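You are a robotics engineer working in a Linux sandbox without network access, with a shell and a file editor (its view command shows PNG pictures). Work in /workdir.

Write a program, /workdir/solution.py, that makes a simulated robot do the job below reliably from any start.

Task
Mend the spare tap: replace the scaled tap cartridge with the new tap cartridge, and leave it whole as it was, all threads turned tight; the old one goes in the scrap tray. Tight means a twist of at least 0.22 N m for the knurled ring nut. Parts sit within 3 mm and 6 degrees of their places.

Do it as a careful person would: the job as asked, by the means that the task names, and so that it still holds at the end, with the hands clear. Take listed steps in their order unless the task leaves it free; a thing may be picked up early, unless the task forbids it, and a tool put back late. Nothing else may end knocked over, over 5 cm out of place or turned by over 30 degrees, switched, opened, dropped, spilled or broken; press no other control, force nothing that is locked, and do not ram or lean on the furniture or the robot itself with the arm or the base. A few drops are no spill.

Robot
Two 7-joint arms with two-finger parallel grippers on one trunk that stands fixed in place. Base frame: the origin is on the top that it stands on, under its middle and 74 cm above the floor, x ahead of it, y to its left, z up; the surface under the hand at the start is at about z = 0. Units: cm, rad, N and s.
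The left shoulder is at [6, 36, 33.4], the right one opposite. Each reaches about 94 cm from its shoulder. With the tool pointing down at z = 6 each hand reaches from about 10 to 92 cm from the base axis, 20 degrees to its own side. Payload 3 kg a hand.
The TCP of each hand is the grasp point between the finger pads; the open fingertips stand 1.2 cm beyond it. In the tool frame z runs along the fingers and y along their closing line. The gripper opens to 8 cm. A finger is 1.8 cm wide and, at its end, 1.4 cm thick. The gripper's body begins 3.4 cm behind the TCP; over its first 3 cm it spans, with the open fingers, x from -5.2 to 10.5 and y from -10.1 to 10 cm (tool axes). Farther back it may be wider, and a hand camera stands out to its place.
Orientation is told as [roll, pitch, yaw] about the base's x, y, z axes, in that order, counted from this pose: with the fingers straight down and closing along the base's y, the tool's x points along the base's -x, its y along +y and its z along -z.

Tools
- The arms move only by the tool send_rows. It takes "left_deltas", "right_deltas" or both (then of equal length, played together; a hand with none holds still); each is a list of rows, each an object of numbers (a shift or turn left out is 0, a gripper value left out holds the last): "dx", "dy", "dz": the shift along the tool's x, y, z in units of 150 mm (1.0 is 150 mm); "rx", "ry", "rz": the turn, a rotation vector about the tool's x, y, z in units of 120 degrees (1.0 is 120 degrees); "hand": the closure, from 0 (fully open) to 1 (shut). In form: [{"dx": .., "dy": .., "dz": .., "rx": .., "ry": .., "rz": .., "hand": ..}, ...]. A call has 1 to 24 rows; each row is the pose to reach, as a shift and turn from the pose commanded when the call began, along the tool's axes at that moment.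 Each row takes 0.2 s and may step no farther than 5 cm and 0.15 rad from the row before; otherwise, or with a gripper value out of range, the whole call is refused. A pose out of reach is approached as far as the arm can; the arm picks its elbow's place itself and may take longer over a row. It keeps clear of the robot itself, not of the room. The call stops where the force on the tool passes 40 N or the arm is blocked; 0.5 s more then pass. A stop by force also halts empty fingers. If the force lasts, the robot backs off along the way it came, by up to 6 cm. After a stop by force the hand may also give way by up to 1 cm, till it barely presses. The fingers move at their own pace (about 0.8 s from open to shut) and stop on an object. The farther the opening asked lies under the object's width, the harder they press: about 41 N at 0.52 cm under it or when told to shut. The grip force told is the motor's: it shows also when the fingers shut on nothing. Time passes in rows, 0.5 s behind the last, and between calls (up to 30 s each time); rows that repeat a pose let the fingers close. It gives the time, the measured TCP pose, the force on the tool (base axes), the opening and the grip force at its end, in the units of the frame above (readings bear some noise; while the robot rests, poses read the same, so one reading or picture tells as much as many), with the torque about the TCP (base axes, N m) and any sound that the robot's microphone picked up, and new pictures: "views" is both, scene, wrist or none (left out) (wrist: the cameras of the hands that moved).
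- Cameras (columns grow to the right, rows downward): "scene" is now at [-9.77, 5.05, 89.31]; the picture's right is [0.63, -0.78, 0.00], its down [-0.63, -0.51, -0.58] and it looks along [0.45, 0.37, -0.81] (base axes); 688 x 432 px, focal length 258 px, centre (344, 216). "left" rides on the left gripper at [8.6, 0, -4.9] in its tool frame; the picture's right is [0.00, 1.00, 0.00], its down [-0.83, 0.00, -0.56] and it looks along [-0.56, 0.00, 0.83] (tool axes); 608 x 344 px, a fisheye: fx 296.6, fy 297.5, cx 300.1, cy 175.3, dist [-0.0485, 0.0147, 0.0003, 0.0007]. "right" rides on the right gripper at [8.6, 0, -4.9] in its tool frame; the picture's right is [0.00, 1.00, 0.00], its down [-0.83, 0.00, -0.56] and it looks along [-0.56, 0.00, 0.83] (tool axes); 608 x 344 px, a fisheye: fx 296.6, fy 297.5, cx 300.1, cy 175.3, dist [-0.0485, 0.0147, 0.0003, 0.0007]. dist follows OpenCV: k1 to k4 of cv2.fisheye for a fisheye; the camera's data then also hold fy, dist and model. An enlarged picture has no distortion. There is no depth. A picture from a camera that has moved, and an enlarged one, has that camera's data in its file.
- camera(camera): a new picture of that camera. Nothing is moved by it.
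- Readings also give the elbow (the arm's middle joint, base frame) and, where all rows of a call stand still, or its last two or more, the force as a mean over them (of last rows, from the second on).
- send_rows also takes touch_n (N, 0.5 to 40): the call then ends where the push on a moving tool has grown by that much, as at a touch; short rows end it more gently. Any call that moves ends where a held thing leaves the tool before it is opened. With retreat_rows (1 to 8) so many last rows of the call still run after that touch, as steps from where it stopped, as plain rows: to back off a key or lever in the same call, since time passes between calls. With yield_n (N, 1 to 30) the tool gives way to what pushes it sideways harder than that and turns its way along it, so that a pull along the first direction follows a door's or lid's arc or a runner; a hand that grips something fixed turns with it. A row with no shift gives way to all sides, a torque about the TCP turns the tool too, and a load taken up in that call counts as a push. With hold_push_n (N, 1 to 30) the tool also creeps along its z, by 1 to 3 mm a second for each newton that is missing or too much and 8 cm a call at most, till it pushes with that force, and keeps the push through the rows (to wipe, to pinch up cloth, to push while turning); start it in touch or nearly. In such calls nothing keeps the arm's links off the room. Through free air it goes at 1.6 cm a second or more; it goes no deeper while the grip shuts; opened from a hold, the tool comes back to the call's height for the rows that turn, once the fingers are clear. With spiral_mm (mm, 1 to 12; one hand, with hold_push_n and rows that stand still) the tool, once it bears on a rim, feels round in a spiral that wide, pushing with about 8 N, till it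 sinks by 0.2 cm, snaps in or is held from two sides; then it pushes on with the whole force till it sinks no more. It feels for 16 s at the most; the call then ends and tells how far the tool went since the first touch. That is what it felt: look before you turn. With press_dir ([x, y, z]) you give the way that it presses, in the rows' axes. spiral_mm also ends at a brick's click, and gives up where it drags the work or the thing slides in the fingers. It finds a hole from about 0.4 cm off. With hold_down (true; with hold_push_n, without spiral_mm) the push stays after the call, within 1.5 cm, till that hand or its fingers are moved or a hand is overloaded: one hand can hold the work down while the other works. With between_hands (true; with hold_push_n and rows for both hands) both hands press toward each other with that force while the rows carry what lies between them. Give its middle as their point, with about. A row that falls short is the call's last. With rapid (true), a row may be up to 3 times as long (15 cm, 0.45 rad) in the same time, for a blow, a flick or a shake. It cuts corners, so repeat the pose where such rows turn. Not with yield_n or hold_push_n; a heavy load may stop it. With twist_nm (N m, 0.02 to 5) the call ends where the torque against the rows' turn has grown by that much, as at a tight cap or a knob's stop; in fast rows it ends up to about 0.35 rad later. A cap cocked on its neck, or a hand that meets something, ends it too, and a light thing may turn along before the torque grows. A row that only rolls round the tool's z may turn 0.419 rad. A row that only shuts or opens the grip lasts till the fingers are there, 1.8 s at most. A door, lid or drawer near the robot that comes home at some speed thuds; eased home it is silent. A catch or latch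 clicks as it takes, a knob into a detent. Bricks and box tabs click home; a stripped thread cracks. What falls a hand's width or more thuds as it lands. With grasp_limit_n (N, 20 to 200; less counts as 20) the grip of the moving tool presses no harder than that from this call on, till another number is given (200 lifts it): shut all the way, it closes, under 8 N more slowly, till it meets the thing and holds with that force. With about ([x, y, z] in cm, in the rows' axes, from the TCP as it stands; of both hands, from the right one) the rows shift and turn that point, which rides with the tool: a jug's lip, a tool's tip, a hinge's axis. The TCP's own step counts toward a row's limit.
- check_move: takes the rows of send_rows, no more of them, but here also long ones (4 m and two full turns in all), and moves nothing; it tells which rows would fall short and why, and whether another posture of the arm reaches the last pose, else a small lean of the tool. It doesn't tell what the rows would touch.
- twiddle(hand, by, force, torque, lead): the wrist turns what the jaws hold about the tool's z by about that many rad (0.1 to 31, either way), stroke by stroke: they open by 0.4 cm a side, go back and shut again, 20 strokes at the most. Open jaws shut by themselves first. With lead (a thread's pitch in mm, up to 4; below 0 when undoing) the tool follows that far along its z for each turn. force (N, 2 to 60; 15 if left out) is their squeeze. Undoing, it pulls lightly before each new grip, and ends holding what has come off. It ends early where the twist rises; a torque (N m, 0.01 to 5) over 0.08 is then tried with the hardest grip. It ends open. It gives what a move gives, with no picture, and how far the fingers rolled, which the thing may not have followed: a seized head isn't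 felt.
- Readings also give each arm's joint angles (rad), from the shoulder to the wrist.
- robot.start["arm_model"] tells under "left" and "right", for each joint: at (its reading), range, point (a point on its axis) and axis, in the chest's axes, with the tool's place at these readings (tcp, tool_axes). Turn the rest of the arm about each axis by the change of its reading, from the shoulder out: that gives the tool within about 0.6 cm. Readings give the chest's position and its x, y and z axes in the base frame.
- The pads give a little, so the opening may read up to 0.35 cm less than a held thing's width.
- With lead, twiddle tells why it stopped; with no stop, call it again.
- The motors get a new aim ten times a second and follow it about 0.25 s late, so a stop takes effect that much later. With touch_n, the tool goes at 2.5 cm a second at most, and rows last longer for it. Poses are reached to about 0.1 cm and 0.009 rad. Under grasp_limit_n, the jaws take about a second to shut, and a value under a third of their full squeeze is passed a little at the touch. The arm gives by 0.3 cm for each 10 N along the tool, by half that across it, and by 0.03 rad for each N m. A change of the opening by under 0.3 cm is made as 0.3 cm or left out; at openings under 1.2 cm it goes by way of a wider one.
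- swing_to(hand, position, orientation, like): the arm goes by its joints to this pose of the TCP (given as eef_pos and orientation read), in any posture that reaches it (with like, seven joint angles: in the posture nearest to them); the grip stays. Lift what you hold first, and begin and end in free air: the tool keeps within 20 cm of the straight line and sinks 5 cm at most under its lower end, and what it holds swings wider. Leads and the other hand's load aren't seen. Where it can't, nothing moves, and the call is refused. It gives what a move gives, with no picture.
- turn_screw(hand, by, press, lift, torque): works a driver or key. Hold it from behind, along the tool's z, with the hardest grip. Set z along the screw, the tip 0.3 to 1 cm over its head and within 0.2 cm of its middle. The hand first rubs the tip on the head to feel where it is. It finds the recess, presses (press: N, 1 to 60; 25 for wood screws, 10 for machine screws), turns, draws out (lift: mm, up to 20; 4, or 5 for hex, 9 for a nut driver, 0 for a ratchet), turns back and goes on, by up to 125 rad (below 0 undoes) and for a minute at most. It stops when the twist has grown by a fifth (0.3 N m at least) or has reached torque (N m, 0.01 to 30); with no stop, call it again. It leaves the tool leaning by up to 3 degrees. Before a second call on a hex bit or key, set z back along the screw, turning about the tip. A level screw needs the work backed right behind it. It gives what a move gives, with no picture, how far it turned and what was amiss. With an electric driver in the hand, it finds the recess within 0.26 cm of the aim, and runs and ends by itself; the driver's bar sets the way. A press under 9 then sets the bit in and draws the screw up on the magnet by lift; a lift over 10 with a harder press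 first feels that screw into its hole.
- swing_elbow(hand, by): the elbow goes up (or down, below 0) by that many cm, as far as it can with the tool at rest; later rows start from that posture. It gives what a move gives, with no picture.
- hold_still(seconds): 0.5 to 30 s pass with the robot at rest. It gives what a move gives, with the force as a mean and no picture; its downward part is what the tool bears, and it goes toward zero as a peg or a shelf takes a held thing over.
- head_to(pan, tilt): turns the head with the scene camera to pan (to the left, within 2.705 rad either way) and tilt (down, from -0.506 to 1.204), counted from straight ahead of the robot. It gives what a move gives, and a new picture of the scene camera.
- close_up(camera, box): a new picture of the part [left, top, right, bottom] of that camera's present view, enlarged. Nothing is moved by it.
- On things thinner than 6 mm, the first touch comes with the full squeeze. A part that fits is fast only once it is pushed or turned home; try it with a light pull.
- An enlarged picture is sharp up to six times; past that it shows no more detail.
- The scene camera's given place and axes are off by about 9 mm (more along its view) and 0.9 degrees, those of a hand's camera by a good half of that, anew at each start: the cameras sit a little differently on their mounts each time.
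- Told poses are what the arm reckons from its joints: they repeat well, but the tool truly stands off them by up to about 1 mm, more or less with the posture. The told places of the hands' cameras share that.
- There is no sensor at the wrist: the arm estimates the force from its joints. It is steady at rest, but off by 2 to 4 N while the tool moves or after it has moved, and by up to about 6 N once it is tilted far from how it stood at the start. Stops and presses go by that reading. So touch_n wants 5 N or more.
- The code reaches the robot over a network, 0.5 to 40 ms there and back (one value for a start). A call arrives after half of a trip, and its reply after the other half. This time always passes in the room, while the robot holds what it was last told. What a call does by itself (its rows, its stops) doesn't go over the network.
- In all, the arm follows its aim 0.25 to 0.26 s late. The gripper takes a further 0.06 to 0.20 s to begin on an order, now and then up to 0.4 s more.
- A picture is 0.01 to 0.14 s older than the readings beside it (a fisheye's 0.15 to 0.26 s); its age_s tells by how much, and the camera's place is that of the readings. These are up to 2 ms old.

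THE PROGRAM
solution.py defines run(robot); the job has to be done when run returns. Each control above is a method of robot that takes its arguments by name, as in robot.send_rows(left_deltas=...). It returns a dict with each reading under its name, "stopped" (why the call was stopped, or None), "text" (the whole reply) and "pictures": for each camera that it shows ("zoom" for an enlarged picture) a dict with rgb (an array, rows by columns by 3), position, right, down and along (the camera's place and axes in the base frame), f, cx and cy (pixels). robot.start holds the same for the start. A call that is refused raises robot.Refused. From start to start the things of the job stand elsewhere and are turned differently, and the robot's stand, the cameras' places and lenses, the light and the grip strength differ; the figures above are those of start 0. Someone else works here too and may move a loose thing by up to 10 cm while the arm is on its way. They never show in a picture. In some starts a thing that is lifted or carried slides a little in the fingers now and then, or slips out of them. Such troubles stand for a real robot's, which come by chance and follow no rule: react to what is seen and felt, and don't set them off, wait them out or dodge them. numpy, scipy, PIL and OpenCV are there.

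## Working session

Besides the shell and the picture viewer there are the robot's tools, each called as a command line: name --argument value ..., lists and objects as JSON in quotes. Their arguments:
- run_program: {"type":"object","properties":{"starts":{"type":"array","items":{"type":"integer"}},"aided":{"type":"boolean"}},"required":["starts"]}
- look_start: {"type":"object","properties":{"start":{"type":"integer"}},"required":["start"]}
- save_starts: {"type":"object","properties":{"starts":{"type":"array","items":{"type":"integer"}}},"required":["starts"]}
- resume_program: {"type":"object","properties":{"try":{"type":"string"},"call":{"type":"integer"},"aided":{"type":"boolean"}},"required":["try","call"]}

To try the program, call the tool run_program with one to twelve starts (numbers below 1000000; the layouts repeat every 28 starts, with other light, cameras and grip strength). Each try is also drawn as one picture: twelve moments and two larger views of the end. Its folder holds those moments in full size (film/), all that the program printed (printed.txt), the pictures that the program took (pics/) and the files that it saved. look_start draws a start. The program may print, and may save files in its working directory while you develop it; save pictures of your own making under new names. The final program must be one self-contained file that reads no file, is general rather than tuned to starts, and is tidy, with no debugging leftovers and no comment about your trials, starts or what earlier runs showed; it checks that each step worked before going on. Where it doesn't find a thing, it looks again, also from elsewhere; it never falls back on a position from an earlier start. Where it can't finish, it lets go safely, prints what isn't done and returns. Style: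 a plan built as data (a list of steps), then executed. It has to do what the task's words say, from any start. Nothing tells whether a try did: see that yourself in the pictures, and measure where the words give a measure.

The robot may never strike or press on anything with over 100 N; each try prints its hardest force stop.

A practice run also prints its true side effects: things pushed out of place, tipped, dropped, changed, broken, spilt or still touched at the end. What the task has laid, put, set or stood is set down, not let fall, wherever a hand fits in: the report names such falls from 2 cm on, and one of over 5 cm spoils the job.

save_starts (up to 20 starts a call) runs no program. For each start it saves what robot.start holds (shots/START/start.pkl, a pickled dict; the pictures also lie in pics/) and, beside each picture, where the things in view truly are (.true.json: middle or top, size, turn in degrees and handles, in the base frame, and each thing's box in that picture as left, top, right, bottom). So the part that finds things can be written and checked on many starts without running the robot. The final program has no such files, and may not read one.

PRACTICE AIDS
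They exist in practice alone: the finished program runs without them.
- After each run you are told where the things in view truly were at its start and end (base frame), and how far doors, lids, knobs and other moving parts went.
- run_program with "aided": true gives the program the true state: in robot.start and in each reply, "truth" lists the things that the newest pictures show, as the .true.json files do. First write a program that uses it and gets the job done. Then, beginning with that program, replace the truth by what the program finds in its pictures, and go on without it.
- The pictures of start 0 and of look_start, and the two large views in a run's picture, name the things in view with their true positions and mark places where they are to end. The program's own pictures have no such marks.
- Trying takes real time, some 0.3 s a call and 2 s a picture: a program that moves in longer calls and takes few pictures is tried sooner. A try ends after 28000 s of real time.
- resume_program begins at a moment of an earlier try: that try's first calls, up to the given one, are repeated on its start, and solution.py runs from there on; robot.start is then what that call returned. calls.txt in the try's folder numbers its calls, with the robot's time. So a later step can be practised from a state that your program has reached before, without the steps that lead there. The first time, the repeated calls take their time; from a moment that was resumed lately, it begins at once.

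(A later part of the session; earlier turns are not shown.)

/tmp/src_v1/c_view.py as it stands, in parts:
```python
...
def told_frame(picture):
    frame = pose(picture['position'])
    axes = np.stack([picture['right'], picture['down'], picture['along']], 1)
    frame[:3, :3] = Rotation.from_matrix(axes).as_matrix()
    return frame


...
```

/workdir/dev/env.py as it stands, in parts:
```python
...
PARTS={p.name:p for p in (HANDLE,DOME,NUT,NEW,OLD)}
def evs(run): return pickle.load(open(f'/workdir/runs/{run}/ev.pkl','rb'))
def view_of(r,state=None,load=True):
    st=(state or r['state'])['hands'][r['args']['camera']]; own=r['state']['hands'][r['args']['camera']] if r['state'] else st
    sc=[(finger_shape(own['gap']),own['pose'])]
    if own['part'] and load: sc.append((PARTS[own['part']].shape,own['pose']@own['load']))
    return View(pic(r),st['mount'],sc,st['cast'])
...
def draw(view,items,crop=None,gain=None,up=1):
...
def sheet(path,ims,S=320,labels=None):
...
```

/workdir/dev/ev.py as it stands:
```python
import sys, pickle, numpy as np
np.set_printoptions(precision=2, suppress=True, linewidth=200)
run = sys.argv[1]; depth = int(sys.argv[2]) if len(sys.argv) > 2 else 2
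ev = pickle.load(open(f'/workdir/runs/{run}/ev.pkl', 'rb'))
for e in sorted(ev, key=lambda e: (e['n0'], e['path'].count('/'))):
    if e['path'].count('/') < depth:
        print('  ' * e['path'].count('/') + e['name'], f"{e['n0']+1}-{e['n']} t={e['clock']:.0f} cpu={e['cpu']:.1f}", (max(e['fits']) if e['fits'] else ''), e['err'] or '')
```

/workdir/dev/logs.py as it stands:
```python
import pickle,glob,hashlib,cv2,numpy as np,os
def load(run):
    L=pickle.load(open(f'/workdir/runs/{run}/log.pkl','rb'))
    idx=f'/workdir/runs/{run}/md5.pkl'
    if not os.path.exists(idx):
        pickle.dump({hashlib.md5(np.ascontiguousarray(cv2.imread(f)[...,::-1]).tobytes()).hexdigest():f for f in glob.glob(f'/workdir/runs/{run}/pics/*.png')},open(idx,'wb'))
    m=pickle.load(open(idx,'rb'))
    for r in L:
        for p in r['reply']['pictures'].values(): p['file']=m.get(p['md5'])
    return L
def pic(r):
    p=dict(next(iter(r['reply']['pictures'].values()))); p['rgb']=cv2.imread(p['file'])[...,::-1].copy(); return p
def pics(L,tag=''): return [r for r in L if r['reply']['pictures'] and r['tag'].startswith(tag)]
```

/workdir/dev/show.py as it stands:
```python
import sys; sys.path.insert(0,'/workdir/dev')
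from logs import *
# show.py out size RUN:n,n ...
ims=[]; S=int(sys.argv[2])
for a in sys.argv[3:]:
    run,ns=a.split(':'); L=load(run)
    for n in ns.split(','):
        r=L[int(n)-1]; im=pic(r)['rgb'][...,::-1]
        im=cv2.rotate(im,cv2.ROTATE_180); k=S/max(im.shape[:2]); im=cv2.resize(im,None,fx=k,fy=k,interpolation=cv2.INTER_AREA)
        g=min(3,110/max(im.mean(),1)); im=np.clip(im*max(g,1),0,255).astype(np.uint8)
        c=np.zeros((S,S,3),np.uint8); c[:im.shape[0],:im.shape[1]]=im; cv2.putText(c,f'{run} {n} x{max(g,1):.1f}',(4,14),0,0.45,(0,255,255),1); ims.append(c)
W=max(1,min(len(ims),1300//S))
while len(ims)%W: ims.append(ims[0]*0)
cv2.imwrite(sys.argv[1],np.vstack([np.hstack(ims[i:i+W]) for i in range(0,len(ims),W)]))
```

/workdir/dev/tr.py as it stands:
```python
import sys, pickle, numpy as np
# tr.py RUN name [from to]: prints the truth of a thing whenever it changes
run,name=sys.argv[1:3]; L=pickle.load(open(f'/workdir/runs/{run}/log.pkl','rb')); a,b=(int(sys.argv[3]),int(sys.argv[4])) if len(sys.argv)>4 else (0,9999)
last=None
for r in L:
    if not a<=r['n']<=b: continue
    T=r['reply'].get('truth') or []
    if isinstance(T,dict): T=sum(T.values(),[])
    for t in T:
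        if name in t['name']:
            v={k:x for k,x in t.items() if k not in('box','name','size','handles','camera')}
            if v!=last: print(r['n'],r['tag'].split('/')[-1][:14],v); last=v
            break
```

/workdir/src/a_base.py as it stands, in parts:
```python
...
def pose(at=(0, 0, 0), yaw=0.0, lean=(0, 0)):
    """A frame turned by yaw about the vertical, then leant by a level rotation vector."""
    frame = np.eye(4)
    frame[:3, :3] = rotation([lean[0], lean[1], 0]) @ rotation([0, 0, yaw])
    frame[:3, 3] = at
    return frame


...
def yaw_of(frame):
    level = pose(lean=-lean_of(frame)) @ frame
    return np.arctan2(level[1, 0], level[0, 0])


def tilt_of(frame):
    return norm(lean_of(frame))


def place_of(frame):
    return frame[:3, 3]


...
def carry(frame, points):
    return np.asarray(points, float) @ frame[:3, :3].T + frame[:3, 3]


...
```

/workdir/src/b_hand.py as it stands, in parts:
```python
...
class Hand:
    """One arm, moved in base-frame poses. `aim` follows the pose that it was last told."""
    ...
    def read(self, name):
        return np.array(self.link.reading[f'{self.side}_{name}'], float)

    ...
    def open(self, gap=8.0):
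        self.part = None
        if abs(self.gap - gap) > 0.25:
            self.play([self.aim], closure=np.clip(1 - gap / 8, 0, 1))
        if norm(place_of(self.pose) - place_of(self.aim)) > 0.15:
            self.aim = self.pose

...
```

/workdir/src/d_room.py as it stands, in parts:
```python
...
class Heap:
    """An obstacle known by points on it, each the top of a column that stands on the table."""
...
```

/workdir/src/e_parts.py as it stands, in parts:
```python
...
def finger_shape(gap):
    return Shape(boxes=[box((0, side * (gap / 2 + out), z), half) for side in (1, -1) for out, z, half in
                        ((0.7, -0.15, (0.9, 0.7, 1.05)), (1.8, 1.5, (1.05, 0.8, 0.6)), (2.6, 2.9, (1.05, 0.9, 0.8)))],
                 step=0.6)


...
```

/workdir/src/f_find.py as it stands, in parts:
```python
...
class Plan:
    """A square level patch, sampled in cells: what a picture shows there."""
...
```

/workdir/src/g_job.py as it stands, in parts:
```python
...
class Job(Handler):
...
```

```bash
cd /workdir && python3 dev/show.py /tmp/a.png 320 025_start13:60,94,98,161,216,240,275,365 025_start6:63,67 025_start11:61 025_start1:62 && for n in handle dome nut "new tap"; do echo $n; python3 dev/tr.py 025_start13 "$n" | grep -i "sight_load\|pick\|let_go" | head -12; done
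```

```text
handle
56 pick:right:han {'centre': [30.5, 28.9, 15.0], 'yaw': -91.0, 'tilt': 3, 'foot_top_z': [13.0, 17.1]}
59 sight_load:rig {'centre': [30.2, 28.9, 17.4], 'yaw': -91.0, 'tilt': 3, 'foot_top_z': [15.4, 19.4]}
66 let_go:right {'centre': [31.7, 13.7, 1.6], 'yaw': -153.0, 'tilt': 4, 'foot_top_z': [-0.5, 3.7]}
67 let_go:right {'centre': [31.6, 13.6, 1.7], 'yaw': -153.0, 'tilt': 0, 'foot_top_z': [0.0, 3.4]}
362 pick:right:han {'centre': [31.5, 13.7, 1.7], 'yaw': -154.0, 'tilt': 0, 'foot_top_z': [0.0, 3.4]}
363 pick:right:han {'centre': [31.5, 13.7, 3.6], 'yaw': -154.0, 'tilt': 0, 'foot_top_z': [1.9, 5.3]}
364 sight_load:rig {'centre': [31.5, 13.7, 3.7], 'yaw': -154.0, 'tilt': 0, 'foot_top_z': [1.9, 5.4]}
371 let_go:right {'centre': [26.3, 15.5, 1.7], 'yaw': -79.0, 'tilt': 1, 'foot_top_z': [-0.1, 3.5]}
372 let_go:right {'centre': [26.3, 15.5, 1.7], 'yaw': -79.0, 'tilt': 0, 'foot_top_z': [0.0, 3.4]}
398 pick:right:han {'centre': [26.2, 15.5, 1.7], 'yaw': -81.0, 'tilt': 0, 'foot_top_z': [0.0, 3.4]}
399 pick:right:han {'centre': [26.1, 15.5, 3.7], 'yaw': -81.0, 'tilt': 0, 'foot_top_z': [2.0, 5.4]}
dome
90 pick:right:dom {'centre': [30.4, 25.4, 12.3], 'yaw': -89.0, 'tilt': 0, 'foot_top_z': [11.2, 13.4]}
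104 let_go:right {'centre': [34.7, 8.0, 1.1], 'yaw': 30.0, 'tilt': 0, 'foot_top_z': [0.0, 2.2]}
105 let_go:right {'centre': [34.6, 7.9, 1.1], 'yaw': 30.0, 'tilt': 0, 'foot_top_z': [0.0, 2.2]}
335 pick:right:dom {'centre': [34.4, 7.7, 1.1], 'yaw': 30.0, 'tilt': 0, 'foot_top_z': [0.0, 2.2]}
336 pick:right:dom {'centre': [34.3, 7.7, 3.1], 'yaw': 30.0, 'tilt': 0, 'foot_top_z': [2.0, 4.2]}
nut
60 sight_load:rig {'centre': [30.5, 25.5, 11.5], 'yaw': -90.0, 'tilt': 0, 'foot_top_z': [10.4, 12.7]}
160 sight_load:rig {'centre': [19.4, 7.6, 4.2], 'yaw': 98.0, 'tilt': 1, 'foot_top_z': [3.0, 5.4]}
234 pick:right:rin {'centre': [20.1, 7.3, 1.2], 'yaw': 98.0, 'tilt': 0, 'foot_top_z': [0.0, 2.3]}
235 pick:right:rin {'centre': [20.0, 7.3, 3.1], 'yaw': 98.0, 'tilt': 0, 'foot_top_z': [2.0, 4.3]}
236 sight_load:rig {'centre': [20.0, 7.3, 3.1], 'yaw': 98.0, 'tilt': 0, 'foot_top_z': [1.9, 4.3]}
239 sight_load:rig {'centre': [29.8, 25.8, 18.3], 'yaw': -146.0, 'tilt': 0, 'foot_top_z': [17.1, 19.5]}
246 let_go:right {'centre': [25.7, 7.8, 1.2], 'yaw': -173.0, 'tilt': 0, 'foot_top_z': [0.0, 2.3]}
272 pick:right:rin {'centre': [25.4, 8.0, 1.2], 'yaw': -174.0, 'tilt': 0, 'foot_top_z': [0.0, 2.3]}
273 pick:right:rin {'centre': [25.4, 7.9, 3.1], 'yaw': -174.0, 'tilt': 0, 'foot_top_z': [2.0, 4.3]}
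274 sight_load:rig {'centre': [25.4, 7.9, 3.2], 'yaw': -174.0, 'tilt': 0, 'foot_top_z': [2.0, 4.3]}
278 sight_load:rig {'centre': [29.8, 26.5, 19.0], 'yaw': -135.0, 'tilt': 12, 'foot_top_z': [17.4, 20.6]}
new tap
209 pick:right:new {'centre': [40.1, 19.8, 4.2], 'yaw': 103.0, 'tilt': 0, 'foot_top_z': [0.0, 8.4]}
210 pick:right:new {'centre': [40.1, 19.8, 6.2], 'yaw': 103.0, 'tilt': 0, 'foot_top_z': [2.0, 10.4]}
```

View /tmp/a.png

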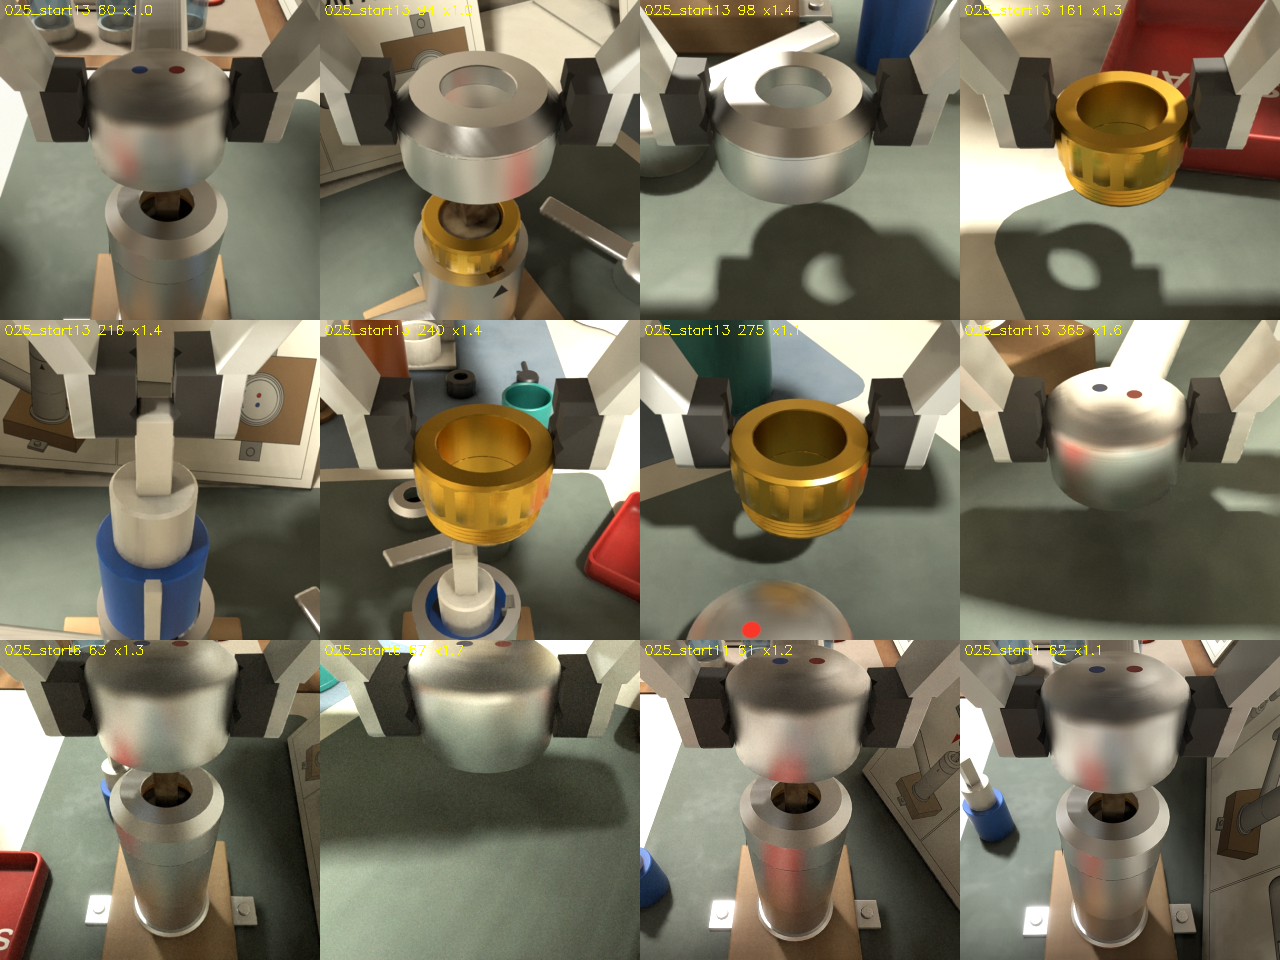

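```bash
cd /workdir && python3 - <<'E'
exec(open('dev/env.py').read())
run='025_start13'; L=load(run); ims=[]
for n in (60,94,98,161,216,240,275,365):
    r=L[n-1]; v=view_of(r,load=False); h=r['state']['hands']['right']
    rel=inv(h['pose'])@v.told
    print(n,place_of(rel),Rotation.from_matrix(inv(Hand.CAMERA[:3,:3])@rel[:3,:3]).as_rotvec()*100,place_of(h['mount']),Rotation.from_matrix(h['mount'][:3,:3]).as_rotvec()*100, place_of(h['pose']), h['gap'])
    ims.append(draw(v,[(PARTS[h['part']].shape,h['pose']@h['load']),(finger_shape(h['gap']),h['pose'])]))
sheet('/tmp/a.png',ims,320)
E
```

```text
60 [-8.23  0.33  4.9 ] [0.06 0.13 0.02] [ 0.11 -0.33 -1.75] [-0.89  0.07 -0.79] [30.4  25.43 17.37] 4.15
94 [-8.6  -0.13  4.92] [ 0.04  0.02 -0.2 ] [ 0.11 -0.33 -1.75] [-0.89  0.07 -0.79] [30.36 25.55 17.4 ] 4.69
98 [-8.23  0.32  4.92] [ 0.15  0.03 -0.02] [ 0.11 -0.33 -1.75] [-0.89  0.07 -0.79] [34.82  7.54  4.78] 4.69
161 [-7.93  0.13  4.9 ] [-0.02  0.08  0.06] [ 0.11 -0.33 -1.75] [-0.89  0.07 -0.79] [20.11  7.49  5.36] 3.74
216 [-8.65  0.02  4.89] [ 0.09 -0.13 -0.2 ] [ 0.11 -0.33 -1.75] [-0.89  0.07 -0.79] [30.58 25.78 20.84] 0.82
240 [-8.27 -0.36  4.89] [-0.04  0.09 -0.04] [ 0.11 -0.33 -1.75] [-0.89  0.07 -0.79] [30.14 25.56 19.53] 3.75
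275 [-8.11 -0.34  4.91] [-0.04  0.03 -0.15] [ 0.11 -0.33 -1.75] [-0.89  0.07 -0.79] [25.68  7.83  4.34] 3.76
365 [-8.52  0.26  4.89] [ 0.02 -0.03 -0.03] [ 0.11 -0.33 -1.75] [-0.89  0.07 -0.79] [28.59 12.09  3.58] 4.14
```

```bash
cd /workdir && python3 - <<'E'
exec(open('dev/env.py').read())
for run in ['025_start13','025_start1','025_start11','025_start6','025_start8']:
    L=load(run); rows=[]
    for r in L:
        if r['name'] in('camera','close_up') and r['args']['camera']=='right' and r['state']:
            p=next(iter(r['reply']['pictures'].values())); h=r['state']['hands']['right']
            # told tcp from previous reading
            k=r['n']-1
            while 'right_eef_pos' not in L[k]['reply']: k-=1
            eef=np.array(L[k]['reply']['right_eef_pos'])
            R=Rotation.from_euler('xyz',L[k]['reply']['right_orientation']).as_matrix()
            d=np.array(p['position'])-R@np.array([-8.6,0,4.9])-eef
            rows.append(np.r_[r['n'],d,place_of(h['pose'])-eef,yaw_of(h['pose'])])
    rows=np.array(rows); print(run,'mean',rows[:,1:4].mean(0),'sd',rows[:,1:4].std(0),'offset',rows[0,4:7])
    if run=='025_start13': print(rows[:40:2,[0,1,2,3,7]])
E
```

```text
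025_start13 mean [-0.07  0.15 -0.51] sd [0.22 0.19 0.04] offset [ 0.31  0.04 -0.49]
[[  6.     0.15   0.07  -0.54  -0.  ]
 [ 12.     0.13   0.08  -0.57   0.  ]
 [ 18.     0.14   0.09  -0.59   0.  ]
 [ 22.     0.12   0.07  -0.55   0.  ]
 [ 28.     0.31   0.07  -0.49   0.01]
 [ 34.    -0.38   0.08  -0.5   -3.14]
 [ 41.    -0.07   0.05  -0.61  -2.18]
 [ 48.    -0.05   0.02  -0.61  -2.18]
 [ 60.    -0.02   0.41  -0.49   1.57]
 [ 76.    -0.2   -0.    -0.57  -2.62]
 [ 85.     0.22  -0.1   -0.49  -0.52]
 [ 98.    -0.     0.41  -0.47   1.57]
 [114.    -0.21  -0.01  -0.56  -2.62]
 [123.     0.3    0.06  -0.48   0.01]
 [161.    -0.34   0.23  -0.48   2.66]
 [171.    -0.36   0.08  -0.51  -3.13]
 [186.    -0.37   0.11  -0.46   2.97]
 [193.    -0.37   0.09  -0.46   2.97]
 [201.    -0.37  -0.    -0.48  -2.9 ]
 [212.    -0.36  -0.    -0.49  -2.92]]
025_start1 mean [-0.01  0.08 -0.  ] sd [0.02 0.02 0.02] offset [-0.04  0.09 -0.02]
025_start11 mean [-0.01  0.07 -0.  ] sd [0.02 0.01 0.01] offset [-0.    0.06 -0.02]
025_start6 mean [-0.07 -0.   -0.  ] sd [0.02 0.02 0.01] offset [-0.08 -0.   -0.01]
025_start8 mean [-0.03 -0.06 -0.  ] sd [0.02 0.02 0.01] offset [-0.03 -0.03  0.01]
```

```bash
cd /workdir && python3 - <<'E'
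exec(open('dev/env.py').read())
import os
for s in sorted(map(int,os.listdir('shots'))):
    st=pickle.load(open(f'shots/{s}/start.pkl','rb')); out=f'{s:3d}'
    for side in('right','left'):
        F=pose(st[side+'_eef_pos']); F[:3,:3]=Rotation.from_euler('xyz',st[side+'_orientation']).as_matrix()
        p=st['pictures'][side]; rel=inv(F)@told_frame(p)
        out+=f" {side[0]} {place_of(rel)-place_of(Hand.CAMERA)} rot {np.round(norm(Rotation.from_matrix(inv(Hand.CAMERA[:3,:3])@rel[:3,:3]).as_rotvec()),3)} f{p['f']:.0f} {p['rgb'].shape[:2]}"
    print(out)
E
```

```text
  0 r [-0.   -0.09 -0.  ] rot 0.002 f297 (344, 608) l [ 0.01 -0.08 -0.02] rot 0.001 f297 (344, 608)
  1 r [-0.04  0.1  -0.02] rot 0.001 f297 (344, 608) l [-0.04  0.09 -0.03] rot 0.002 f297 (344, 608)
  2 r [ 0.03  0.09 -0.  ] rot 0.001 f297 (344, 608) l [ 0.04  0.08 -0.04] rot 0.001 f297 (344, 608)
  3 r [-0.    0.08 -0.  ] rot 0.001 f297 (344, 608) l [-0.    0.08 -0.04] rot 0.002 f297 (344, 608)
  4 r [-0.05  0.01  0.02] rot 0.001 f297 (344, 608) l [-0.08  0.01 -0.03] rot 0.001 f297 (344, 608)
  5 r [0.04 0.05 0.02] rot 0.001 f297 (344, 608) l [ 0.06  0.08 -0.05] rot 0.002 f297 (344, 608)
  6 r [-0.08 -0.01 -0.01] rot 0.001 f297 (344, 608) l [-0.07 -0.01 -0.03] rot 0.002 f297 (344, 608)
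  7 r [ 0.13 -0.05 -0.1 ] rot 0.002 f297 (344, 608) l [ 0.09 -0.02 -0.03] rot 0.002 f297 (344, 608)
  8 r [-0.04 -0.03 -0.  ] rot 0.002 f297 (344, 608) l [-0.01 -0.08 -0.05] rot 0.001 f297 (344, 608)
  9 r [-0.09 -0.05 -0.01] rot 0.002 f297 (344, 608) l [-0.05 -0.04 -0.02] rot 0.002 f297 (344, 608)
 10 r [ 0.04 -0.05  0.02] rot 0.002 f297 (344, 608) l [ 0.05 -0.06 -0.02] rot 0.001 f297 (344, 608)
 11 r [-0.01  0.07 -0.02] rot 0.002 f297 (344, 608) l [-0.04  0.06 -0.03] rot 0.002 f297 (344, 608)
 12 r [-0.06 -0.06  0.01] rot 0.001 f297 (344, 608) l [-0.   -0.04 -0.03] rot 0.002 f297 (344, 608)
 13 r [ 0.32  0.03 -0.48] rot 0.002 f297 (344, 608) l [-0.05  0.08 -0.05] rot 0.002 f297 (344, 608)
 14 r [-0.03 -0.04  0.  ] rot 0.001 f297 (344, 608) l [-0.03 -0.09 -0.04] rot 0.0 f297 (344, 608)
 15 r [-0.09 -0.05 -0.02] rot 0.0 f297 (344, 608) l [-0.07 -0.02 -0.03] rot 0.002 f297 (344, 608)
 16 r [-0.08 -0.04  0.02] rot 0.001 f297 (344, 608) l [-0.11 -0.08 -0.07] rot 0.001 f297 (344, 608)
 17 r [ 0.02 -0.07  0.03] rot 0.002 f297 (344, 608) l [ 0.04 -0.07 -0.03] rot 0.001 f297 (344, 608)
 18 r [-0.08  0.    0.02] rot 0.002 f297 (344, 608) l [-0.08  0.01 -0.03] rot 0.002 f297 (344, 608)
 19 r [-0.06 -0.04 -0.01] rot 0.001 f297 (344, 608) l [-0.03 -0.06 -0.05] rot 0.002 f297 (344, 608)
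 20 r [ 0.07  0.05 -0.02] rot 0.001 f297 (344, 608) l [ 0.05  0.08 -0.05] rot 0.002 f297 (344, 608)
 21 r [-0.01  0.06 -0.04] rot 0.002 f297 (344, 608) l [-0.02  0.07 -0.04] rot 0.001 f297 (344, 608)
 22 r [ 0.07  0.02 -0.02] rot 0.001 f297 (344, 608) l [ 0.09  0.06 -0.06] rot 0.001 f297 (344, 608)
 23 r [ 0.04 -0.05  0.02] rot 0.002 f297 (344, 608) l [ 0.08 -0.05  0.01] rot 0.002 f297 (344, 608)
 24 r [-0.01  0.09 -0.02] rot 0.002 f297 (344, 608) l [-0.05  0.08 -0.03] rot 0.003 f297 (344, 608)
 25 r [-0.14  0.01 -0.06] rot 0.001 f297 (344, 608) l [-0.08  0.01  0.01] rot 0.002 f297 (344, 608)
 26 r [-0.05  0.01  0.  ] rot 0.002 f297 (344, 608) l [-0.08 -0.03 -0.03] rot 0.001 f297 (344, 608)
 27 r [ 0.05 -0.01  0.  ] rot 0.001 f297 (344, 608) l [ 0.05  0.01 -0.02] rot 0.001 f297 (344, 608)
```

```bash
cd /workdir && ls runs | sed 's/_start.*//' | uniq -c | tr '\n' ' '; cat > dev/slide.py <<'E'
import sys,glob,os
exec(open('/workdir/dev/env.py').read())
NAMES={'handle':'tap handle','dome cover':'dome cover','ring nut':'knurled ring nut','new cartridge':'new tap cartridge','scaled cartridge':'scaled tap cartridge'}
def truth(r,name):
    T=r['reply'].get('truth') or []
    if isinstance(T,dict): T=sum(T.values(),[])
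    return next((t for t in T if t['name']==NAMES[name]),None)
if __name__=='__main__':
  for d in sorted(sum([glob.glob(f'/workdir/runs/{p}*') for p in sys.argv[1:]],[])):
    run=os.path.basename(d)
    if not os.path.exists(d+'/log.pkl'): continue
    L=load(run); last={}
    for r in L:
        if not r.get('state'): continue
        for s,h in r['state']['hands'].items():
            if not h['part'] or s+'_eef_pos' not in r['reply']:
                if not h['part']: last.pop(s,None)
                continue
            t=truth(r,h['part'])
            if t is None: continue
            rel=carry(inv(h['pose']),t['centre'])
            if s in last and norm(rel-last[s][0])>0.27 and not any(k in r['tag'] for k in('insert','screw','snap','set_down','let_go')):
                print(run,r['n'],r['tag'].split('/')[-1][:10],h['part'],last[s][0],'->',rel,'d',rel-last[s][0],'tilt',last[s][1],t['tilt'],'hand tilt',round(np.degrees(tilt_of(h['pose']))),'gap',h['gap'])
            last[s]=(rel,t['tilt'])
E
python3 dev/slide.py 021 022 023 024 025 | cut -c1-200 | head -60
```

```text
      1 003       1 004       1 005       1 006       1 007       1 008       1 009       1 010       1 011       1 012       1 013       1 014       1 015       2 016       2 017       2 018       6 019       8 020       8 021       4 022      12 023       1 024       8 025 022_start0 132 travel:rig ring nut [ 0.01  0.16 -1.18] -> [ 0.1  -0.12 -1.16] d [ 0.09 -0.28  0.02] tilt 0 3 hand tilt 3 gap 3.75
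022_start2 85 travel:rig dome cover [ 0.01  0.14 -0.49] -> [ 0.06  0.05 -1.14] d [ 0.06 -0.09 -0.65] tilt 0 1 hand tilt 1 gap 4.61
022_start2 294 travel:rig dome cover [ 0.05  0.14 -0.49] -> [ 0.13 -0.01 -6.23] d [ 0.07 -0.16 -5.74] tilt 0 0 hand tilt 0 gap 2.66
023_start1 61 travel:rig handle [ 3.2  -0.11 -0.01] -> [3.32 0.12 0.07] d [0.12 0.24 0.08] tilt 3 3 hand tilt 0 gap 4.19
023_start1 131 travel:rig ring nut [ 0.23 -0.07 -1.11] -> [  4.43  -5.87 -19.09] d [  4.2   -5.8  -17.98] tilt 0 1 hand tilt 1 gap 0.0
023_start7 83 travel:rig dome cover [ 0.05  0.07 -0.54] -> [ 0.31 -0.06 -0.5 ] d [ 0.26 -0.13  0.04] tilt 0 1 hand tilt 1 gap 4.64
023_start7 130 travel:rig ring nut [-0.17  0.07 -1.16] -> [ 0.15  0.04 -1.21] d [ 0.31 -0.02 -0.05] tilt 0 1 hand tilt 0 gap 3.75
023_start7 222 travel:rig new cartridge [-0.09 -0.13 -3.35] -> [ 0.25 -0.18 -3.39] d [ 0.34 -0.05 -0.03] tilt 0 1 hand tilt 0 gap 0.86
023_start7 247 travel:rig ring nut [ 0.15 -0.01 -1.24] -> [-0.12 -0.13 -1.16] d [-0.26 -0.12  0.08] tilt 1 0 hand tilt 0 gap 3.71
025_start1 64 travel:rig handle [ 3.22 -0.12  0.05] -> [3.35 0.15 0.04] d [ 0.13  0.27 -0.01] tilt 3 3 hand tilt 0 gap 4.19
025_start1 238 travel:rig ring nut [ 0.03 -0.19 -1.13] -> [-0.06  0.15 -1.12] d [-0.09  0.35  0.01] tilt 0 0 hand tilt 0 gap 3.78
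025_start11 265 travel:rig ring nut [-0.14  0.11 -1.17] -> [ 0.19  0.08 -1.17] d [ 0.33 -0.03 -0.  ] tilt 0 0 hand tilt 1 gap 3.74
025_start13 96 travel:rig dome cover [ 0.16 -0.2  -0.6 ] -> [ 0.39  0.34 -0.6 ] d [0.24 0.54 0.  ] tilt 0 0 hand tilt 0 gap 4.69
025_start13 158 travel:rig ring nut [ 0.09  0.01 -1.21] -> [ 0.62  0.23 -1.23] d [ 0.54  0.22 -0.02] tilt 0 1 hand tilt 0 gap 3.74
025_start13 179 lift_off:r scaled cartridge [ 0.17  0.01 -3.39] -> [ 0.16  0.   -3.76] d [-0.01 -0.01 -0.37] tilt 0 0 hand tilt 0 gap 0.82
025_start13 213 travel:rig new cartridge [-0.2   0.01 -3.43] -> [-0.78  0.18 -4.17] d [-0.58  0.17 -0.74] tilt 0 1 hand tilt 1 gap 0.82
025_start13 238 travel:rig ring nut [ 0.04  0.25 -1.24] -> [-0.22 -0.34 -1.29] d [-0.26 -0.59 -0.05] tilt 0 0 hand tilt 0 gap 3.75
025_start13 277 travel:rig ring nut [ 0.12 -0.27 -1.14] -> [-0.29 -0.33 -1.2 ] d [-0.41 -0.06 -0.06] tilt 0 12 hand tilt 12 gap 3.69
025_start15 193 travel:lef new cartridge [ 0.53  0.15 -1.26] -> [ 0.51  0.06 -1.6 ] d [-0.03 -0.08 -0.35] tilt 0 23 hand tilt 14 gap 2.28
025_start15 194 travel:lef new cartridge [ 0.51  0.06 -1.6 ] -> [ 0.75  0.02 -2.09] d [ 0.24 -0.04 -0.49] tilt 23 2 hand tilt 29 gap 2.28
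025_start15 206 travel:lef new cartridge [ 0.8   0.09 -2.13] -> [ 0.97  0.05 -2.39] d [ 0.18 -0.04 -0.26] tilt 0 1 hand tilt 27 gap 2.25
```

```bash
cd /workdir && cat dev/logs.py dev/kin.py && cat >> dev/env.py <<'E'
class Fake:
    class Refused(Exception): pass
    def __init__(self,start): self.start=start
    def check_move(self,**k): return dict(text='every row is in reach')
def job_at(run,n):
    L=load(run); layout=int(run.split('start')[1])%28
    job=Job(Fake(pickle.load(open(f'/workdir/shots/{layout}/start.pkl','rb'))))
    k=n-1
    while 'left_eef_pos' not in L[k]['reply']: k-=1
    job.link.reading=L[k]['reply']; st=L[min(n,len(L)-1)]['state']; room=job.room
    room.tap=st['tap']; room.tray=st['tray']; room.loose={PARTS[n]:f for n,f in st['loose'].items()}; room.mounted=[PARTS[n] for n in st['mounted']]
    R=pickle.load(open(f'/workdir/runs/{run}/room.pkl','rb')); room.bare=R['bare']; room.plan=Plan(place_of(room.tap),36,0.5)
    if R['pts'] is not None: room.fixtures.append(Heap(R['pts'],0.3))
    for h in job.hands:
        s=st['hands'][h.side]; h.aim=h.pose; h.mount=s['mount']; h.part=s['part'] and PARTS[s['part']]; h.load=s['load']; h.width=s['gap']
    return job
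E
python3 dev/ev.py 025_start6 3 | sed -n '/mount:new/,$p' | head -12;  python3 dev/err.py 025_start6 185 203 200 | cut -c1-250; python3 dev/err.py 025_start8 185 205 200 | cut -c1-250
```

```text
import pickle,glob,hashlib,cv2,numpy as np,os
def load(run):
    L=pickle.load(open(f'/workdir/runs/{run}/log.pkl','rb'))
    idx=f'/workdir/runs/{run}/md5.pkl'
    if not os.path.exists(idx):
        pickle.dump({hashlib.md5(np.ascontiguousarray(cv2.imread(f)[...,::-1]).tobytes()).hexdigest():f for f in glob.glob(f'/workdir/runs/{run}/pics/*.png')},open(idx,'wb'))
    m=pickle.load(open(idx,'rb'))
    for r in L:
        for p in r['reply']['pictures'].values(): p['file']=m.get(p['md5'])
    return L
def pic(r):
    p=dict(next(iter(r['reply']['pictures'].values()))); p['rgb']=cv2.imread(p['file'])[...,::-1].copy(); return p
def pics(L,tag=''): return [r for r in L if r['reply']['pictures'] and r['tag'].startswith(tag)]
import numpy as np, pickle
from scipy.spatial.transform import Rotation as Rot
from scipy.optimize import least_squares
class Kin:
    def __init__(s, m, chest):
        s.at=np.array(m['at']); s.rng=np.array(m['range']); s.pt=np.array(m['point'])+chest; s.ax=np.array(m['axis']); s.ax/=np.linalg.norm(s.ax,axis=1)[:,None]
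        s.tcp=np.array(m['tcp'])+chest; s.R=np.array(m['tool_axes']).T
    def fk(s,q,full=False):
        R=np.eye(3); t=np.zeros(3); pts=[]
        for i in range(7):
            pts.append(R@s.pt[i]+t)
            Ri=Rot.from_rotvec(s.ax[i]*(q[i]-s.at[i])).as_matrix()
            t=t+R@(s.pt[i]-Ri@s.pt[i]); R=R@Ri
        return (R@s.tcp+t,R@s.R,pts) if full else (R@s.tcp+t,R@s.R)
if __name__=='__main__':
    st=pickle.load(open('shots/0/start.pkl','rb'))
    for side in ['left','right']:
        k=Kin(st['arm_model'][side],np.array([0,0,33.4]))
        print(side,k.fk(np.zeros(7),True))
    k=Kin(st['arm_model']['left'],np.array([0,0,33.4]))
    print(k.fk([-0.363, -1.367, 0.468, 2.95, 0.497, 1.442, -3.115]))
    print(k.fk([-0.049, -1.019, 0.503, 2.978, 0.464, 1.161, 0.035]))
mount:new cartridge 192-201 t=265 cpu=0.8 0.41 Setback('no hand can get at the new cartridge')
  hold:right:new cartridge 192-201 t=265 cpu=0.8 0.41 Setback('no hand can get at the new cartridge')
    pick:right:new cartridge 192-191 t=254 cpu=0.0  
    pick:right:new cartridge 192-193 t=254 cpu=0.2  
    pick:left:new cartridge 194-201 t=265 cpu=0.5 0.41 
come_free 202-204 t=272 cpu=0.0  
mount:new cartridge 205-210 t=277 cpu=0.8  Setback('no hand can get at the new cartridge')
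  hold:right:new cartridge 205-210 t=277 cpu=0.8  Setback('no hand can get at the new cartridge')
    pick:right:new cartridge 205-206 t=277 cpu=0.0  
    pick:right:new cartridge 207-208 t=277 cpu=0.4  
    pick:left:new cartridge 209-210 t=277 cpu=0.4  
come_free 211-212 t=281 cpu=0.0  
185 sight_load close r  
186 set_down send_ r4 touch=8 [19.76,23.08,8.5] [0.0,0.03,2.6] F[0.3,-0.6,-1.2] g0.87 q7 -1.19 
187 set_down send_ r11 touch=6 [19.77,23.09,8.04] [0.0,0.03,2.6] F[0.4,-0.8,0.2] g0.87 q7 -1.19 stopped in row 8 (right hand): touch;  got
188 set_down send_ r1  [19.77,23.09,8.03] [0.0,0.03,2.6] F[0.2,-0.6,-0.4] g2.87 q7 -1.19 
189 set_down send_ r4  [19.53,23.13,15.99] [0.0,0.03,2.6] F[-0.6,-0.4,0.0] g2.87 q7 -1.20 
191 sight_part close r  
192 choose_gras check r5  right hand would fall short: row 3, 4, 5 (row 3: the arm would meet the other arm; short by 11.2 cm and 0.0 rad; another posture of the arm reaches the last pose)
193 choose_gras check r8  right hand would fall short: row 6, 7, 8 (row 6: the arm would meet the other arm; short by 21.1 cm and 0.0 rad; another posture of the arm reaches the last pose)
194 travel send_ r18  [50.16,-10.11,41.83] [0.01,0.0,0.4] F[-0.6,-0.1,-0.5] g2.87 q7 0.17 
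195 calibrate_o check l2  every row is in reach
196 travel swing r hand=left by=15 left hand out of reach, approached as far as the arm can: row 1
197 travel send_ l13  [35.43,25.47,23.75] [0.0,0.3,-1.57] F[0.1,0.3,-1.1] g8.0 q7 -0.98 
199 calibrate_o close l  
200 choose_gras check l7  left hand would fall short: row 4, 5, 6, 7 (row 4: joint 2, 4 at its end (1 is at the shoulder); short by 2.8 cm and 0.349 rad; another posture of the arm reaches the last pose)
201 choose_gras check l7  left hand would fall short: row 3, 4, 5, 6, 7 (row 3: joint 4 at its end (1 is at the shoulder); short by 2.6 cm and 0.279 rad; another posture of the arm reaches the last pose)
185 search check r4  every row is in reach
186 travel send_ r24  [30.8,7.87,26.44] [-0.06,0.24,2.89] F[-2.0,-0.7,-0.9] g2.86 q7 -1.59 
187 travel send_ r2  [31.11,7.81,26.39] [-0.0,0.3,3.14] F[-1.7,0.3,-1.6] g2.86 q7 -1.76 
189 search close r  
190 choose_gras check r4  every row is in reach
191 travel send_ r11  [28.2,6.33,15.6] [-0.0,-0.0,-1.89] F[0.4,-0.1,-1.2] g2.86 q7 -3.29 
193 sight_part close r  
194 search check r1  every row is in reach
195 travel send_ r3  [29.39,8.36,26.42] [-0.0,0.3,-2.1] F[-0.9,-0.4,-0.8] g2.86 q7 -3.14 
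197 search close r  
198 search check r3  every row is in reach
199 travel send_ r14  [30.26,5.17,26.43] [0.0,0.3,2.62] F[-1.2,1.0,-0.2] g2.86 q7 -1.30 
201 search close r  
202 search check r3  every row is in reach
203 travel send_ r14  [27.04,4.35,26.49] [0.0,0.3,1.05] F[1.6,-0.6,-0.8] g2.86 q7 0.02 
205 search close r  
```

```bash
cd /workdir && python3 - <<'E'
exec(open('dev/env.py').read())
for run in ['025_start6','025_start8','025_start1','025_start15']:
    L=load(run); print(run)
    for r in L[:6]:
        if r['name']=='swing_to': print(r['n'],r['reply']['text'].split('\n')[0][:150],r['reply']['left_joint angles'],r['reply']['left_elbow'])
E
python3 dev/ev.py 025_start8 3 | sed -n '/scrap:/,$p' | head -30;  python3 dev/err.py 025_start8 207 216 200 | cut -c1-250
```

```text
025_start6
3 clock: 4.0 [0.358, -0.922, -0.763, 2.119, -0.592, 1.749, -0.288] [-12.21, 48.9, 57.3]
025_start8
3 clock: 3.9 [0.358, -0.922, -0.764, 2.117, -0.59, 1.751, -0.288] [-12.2, 48.9, 57.2]
025_start1
3 clock: 3.5 [0.354, -0.925, -0.759, 2.124, -0.593, 1.745, -0.279] [-12.3, 48.8, 57.21]
025_start15
3 clock: 3.6 [0.356, -0.925, -0.763, 2.122, -0.593, 1.744, -0.286] [-12.3, 48.89, 57.19]
scrap:scaled cartridge 144-168 t=217 cpu=1.3 0.43 
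  hold:right:scaled cartridge 144-155 t=204 cpu=0.2 0.36 
    pick:right:scaled cartridge 144-155 t=204 cpu=0.2 0.36 
  sight_load:right 156-157 t=206 cpu=0.1 0.43 
  reach_tray:right 158-161 t=209 cpu=0.4  
    choose_tray_spot:right 158-158 t=206 cpu=0.1  
    travel:right 159-159 t=208 cpu=0.0  
  set_down:right 162-168 t=217 cpu=0.6 0.41 
    sight_load:right 162-162 t=209 cpu=0.1 0.36 
    locate:right:scaled cartridge 167-168 t=217 cpu=0.6 0.41 
mount:new cartridge 169-232 t=335 cpu=43.9 0.38 Setback('no hand can get at the new cartridge')
  hold:right:new cartridge 169-232 t=335 cpu=43.9 0.38 Setback('no hand can get at the new cartridge')
    pick:right:new cartridge 169-205 t=268 cpu=28.9 0.24 
    engage:left 206-211 t=290 cpu=0.2 0.38 
    pick:right:new cartridge 212-230 t=315 cpu=14.7 0.22 
    pick:left:new cartridge 231-232 t=335 cpu=0.0  
come_free 233-234 t=338 cpu=0.0  
mount:new cartridge 235-234 t=338 cpu=0.0  Setback('no hand can get at the new cartridge')
come_free 235-236 t=341 cpu=0.0  
  hold:right:new cartridge 235-234 t=338 cpu=0.0  Setback('no hand can get at the new cartridge')
    pick:right:new cartridge 235-234 t=338 cpu=0.0  
    pick:right:new cartridge 235-234 t=338 cpu=0.0  
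    pick:left:new cartridge 235-234 t=338 cpu=0.0  
mount:new cartridge 237-236 t=341 cpu=0.0  Setback('no hand can get at the new cartridge')
come_free 237-238 t=344 cpu=0.0  
  hold:right:new cartridge 237-236 t=341 cpu=0.0  Setback('no hand can get at the new cartridge')
    pick:right:new cartridge 237-236 t=341 cpu=0.0  
    pick:right:new cartridge 237-236 t=341 cpu=0.0  
    pick:left:new cartridge 237-236 t=341 cpu=0.0  
mount:new cartridge 239-238 t=344 cpu=0.0  Setback('no hand can get at the new cartridge')
207 calibrate_o check l2  every row is in reach
208 travel swing r hand=left by=15 left hand out of reach, approached as far as the arm can: row 1
209 travel send_ l11  [35.5,35.52,23.68] [-0.0,0.3,-1.05] F[-0.4,0.1,0.1] g8.01 q7 -0.77 
211 calibrate_o close l  
212 travel send_ l11  [30.0,66.07,50.01] [0.0,0.0,0.0] F[-1.1,-1.7,-0.6] g8.01 q7 -0.69 
213 withdraw swing r hand=left posit=[30.007297960145827, 66.08326271842509, 50.045208584404996] orien=[0.0, 0.0, 0.0] like=[0.42, -0.97, -0.78, 2.12, -0.63, 1.78, -0.3] 
214 choose_gras check r4  every row is in reach
215 travel send_ r13  [28.93,5.95,9.58] [0.0,0.0,1.98] F[1.4,0.1,1.2] g2.86 q7 -0.76 
```

```bash
cd /workdir && python3 - <<'E'
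exec(open('dev/env.py').read())
for run in ['025_start8']:
    for e in evs(run):
        if e['name'].split(':')[0] in('survey','search','locate') and e['state'] and 'new cartridge' in e['state']['loose']:
            f=e['state']['loose']['new cartridge']; print(e['path'][-50:],e['n'],place_of(f),tilt_of(f),np.array(e['fits'][:40]))
    L=load(run)
    print([ (r['n'],r['name']) for r in L[:52] if r['reply']['pictures']])
E
```

```text
survey 48 [28.49  5.92  0.  ] 0.0 [0.34 0.21 0.19 0.18 0.19 0.17 0.15]
ide:right:right/set_down:right/locate:right:handle 71 [28.49  5.92  0.  ] 0.0 [0.4  0.48 0.47]
right:right/set_down:right/locate:right:dome cover 94 [28.49  5.92  0.  ] 0.0 [0.51 0.51]
e:right:right/set_down:right/locate:right:ring nut 143 [28.49  5.92  0.  ] 0.0 [0.46 0.05 0.03 0.46]
ridge/set_down:right/locate:right:scaled cartridge 168 [28.49  5.92  0.  ] 0.0 [0.38 0.41 0.11 0.07 0.07 0.08 0.41]
ach:right:new cartridge/locate:right:new cartridge 172 [28.78  7.83  0.  ] 0.0 [0.19 0.18 0.1  0.09 0.07 0.05 0.11]
ge/locate:right:new cartridge/search:new cartridge 189 [28.18  6.36  0.  ] 0.0 [0.21 0.18 0.21 0.18 0.22 0.18 0.23 0.19 0.2  0.17 0.21 0.17 0.22 0.2  0.21 0.17 0.2  0.16 0.19 0.16 0.   0.   0.   0.   0.   0.   0.   0.   0.   0.   0.   0.   0.   0.   0.   0.   0.   0.   0.
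 0.  ]
ach:right:new cartridge/locate:right:new cartridge 189 [28.18  6.36  0.  ] 0.0 [0.17 0.13 0.11 0.21 0.18 0.21 0.18 0.22 0.18 0.23 0.19 0.2  0.17 0.21 0.17 0.22 0.2  0.21 0.17 0.2  0.16 0.19 0.16 0.   0.   0.   0.   0.   0.   0.   0.   0.   0.   0.   0.   0.   0.   0.   0.
 0.  ]
ge/locate:right:new cartridge/search:new cartridge 205 [29.7   4.26  1.4 ] 1.471252171683558 [0.24 0.19 0.22 0.2  0.22 0.19 0.24 0.21 0.21 0.19 0.2  0.16 0.18 0.15 0.22 0.19 0.2  0.16 0.18 0.16 0.   0.   0.   0.   0.   0.   0.   0.   0.   0.   0.   0.   0.   0.   0.   0.   0.   0.   0.
 0.  ]
ach:right:new cartridge/locate:right:new cartridge 205 [29.7   4.26  1.4 ] 1.471252171683558 [0.13 0.1  0.05 0.24 0.19 0.22 0.2  0.22 0.19 0.24 0.21 0.21 0.19 0.2  0.16 0.18 0.15 0.22 0.19 0.2  0.16 0.18 0.16 0.   0.   0.   0.   0.   0.   0.   0.   0.   0.   0.   0.   0.   0.   0.   0.
 0.  ]
ge/locate:right:new cartridge/search:new cartridge 230 [27.01  9.72  1.25] 1.5584025847793876 [0.21 0.19 0.21 0.18 0.22 0.19 0.2  0.16 0.21 0.18 0.19 0.16 0.22 0.19 0.19 0.16 0.21 0.18 0.19 0.16 0.   0.   0.02 0.   0.   0.   0.   0.   0.   0.   0.   0.   0.   0.   0.   0.   0.   0.   0.
 0.  ]
ach:right:new cartridge/locate:right:new cartridge 230 [27.01  9.72  1.25] 1.5584025847793876 [0.12 0.13 0.12 0.15 0.08 0.21 0.19 0.21 0.18 0.22 0.19 0.2  0.16 0.21 0.18 0.19 0.16 0.22 0.19 0.19 0.16 0.21 0.18 0.19 0.16 0.   0.   0.02 0.   0.   0.   0.   0.   0.   0.   0.   0.   0.   0.
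 0.  ]
[(6, 'camera'), (9, 'camera'), (12, 'camera'), (15, 'camera'), (18, 'camera'), (21, 'camera'), (22, 'close_up'), (23, 'close_up'), (26, 'close_up'), (29, 'close_up'), (32, 'close_up'), (35, 'close_up'), (38, 'close_up'), (42, 'camera'), (45, 'camera'), (48, 'camera'), (52, 'close_up')]
```

```bash
cd /workdir && python3 dev/show.py /tmp/a.png 430 025_start8:12,21,48,172,189,205
```

```text
(no output)
```

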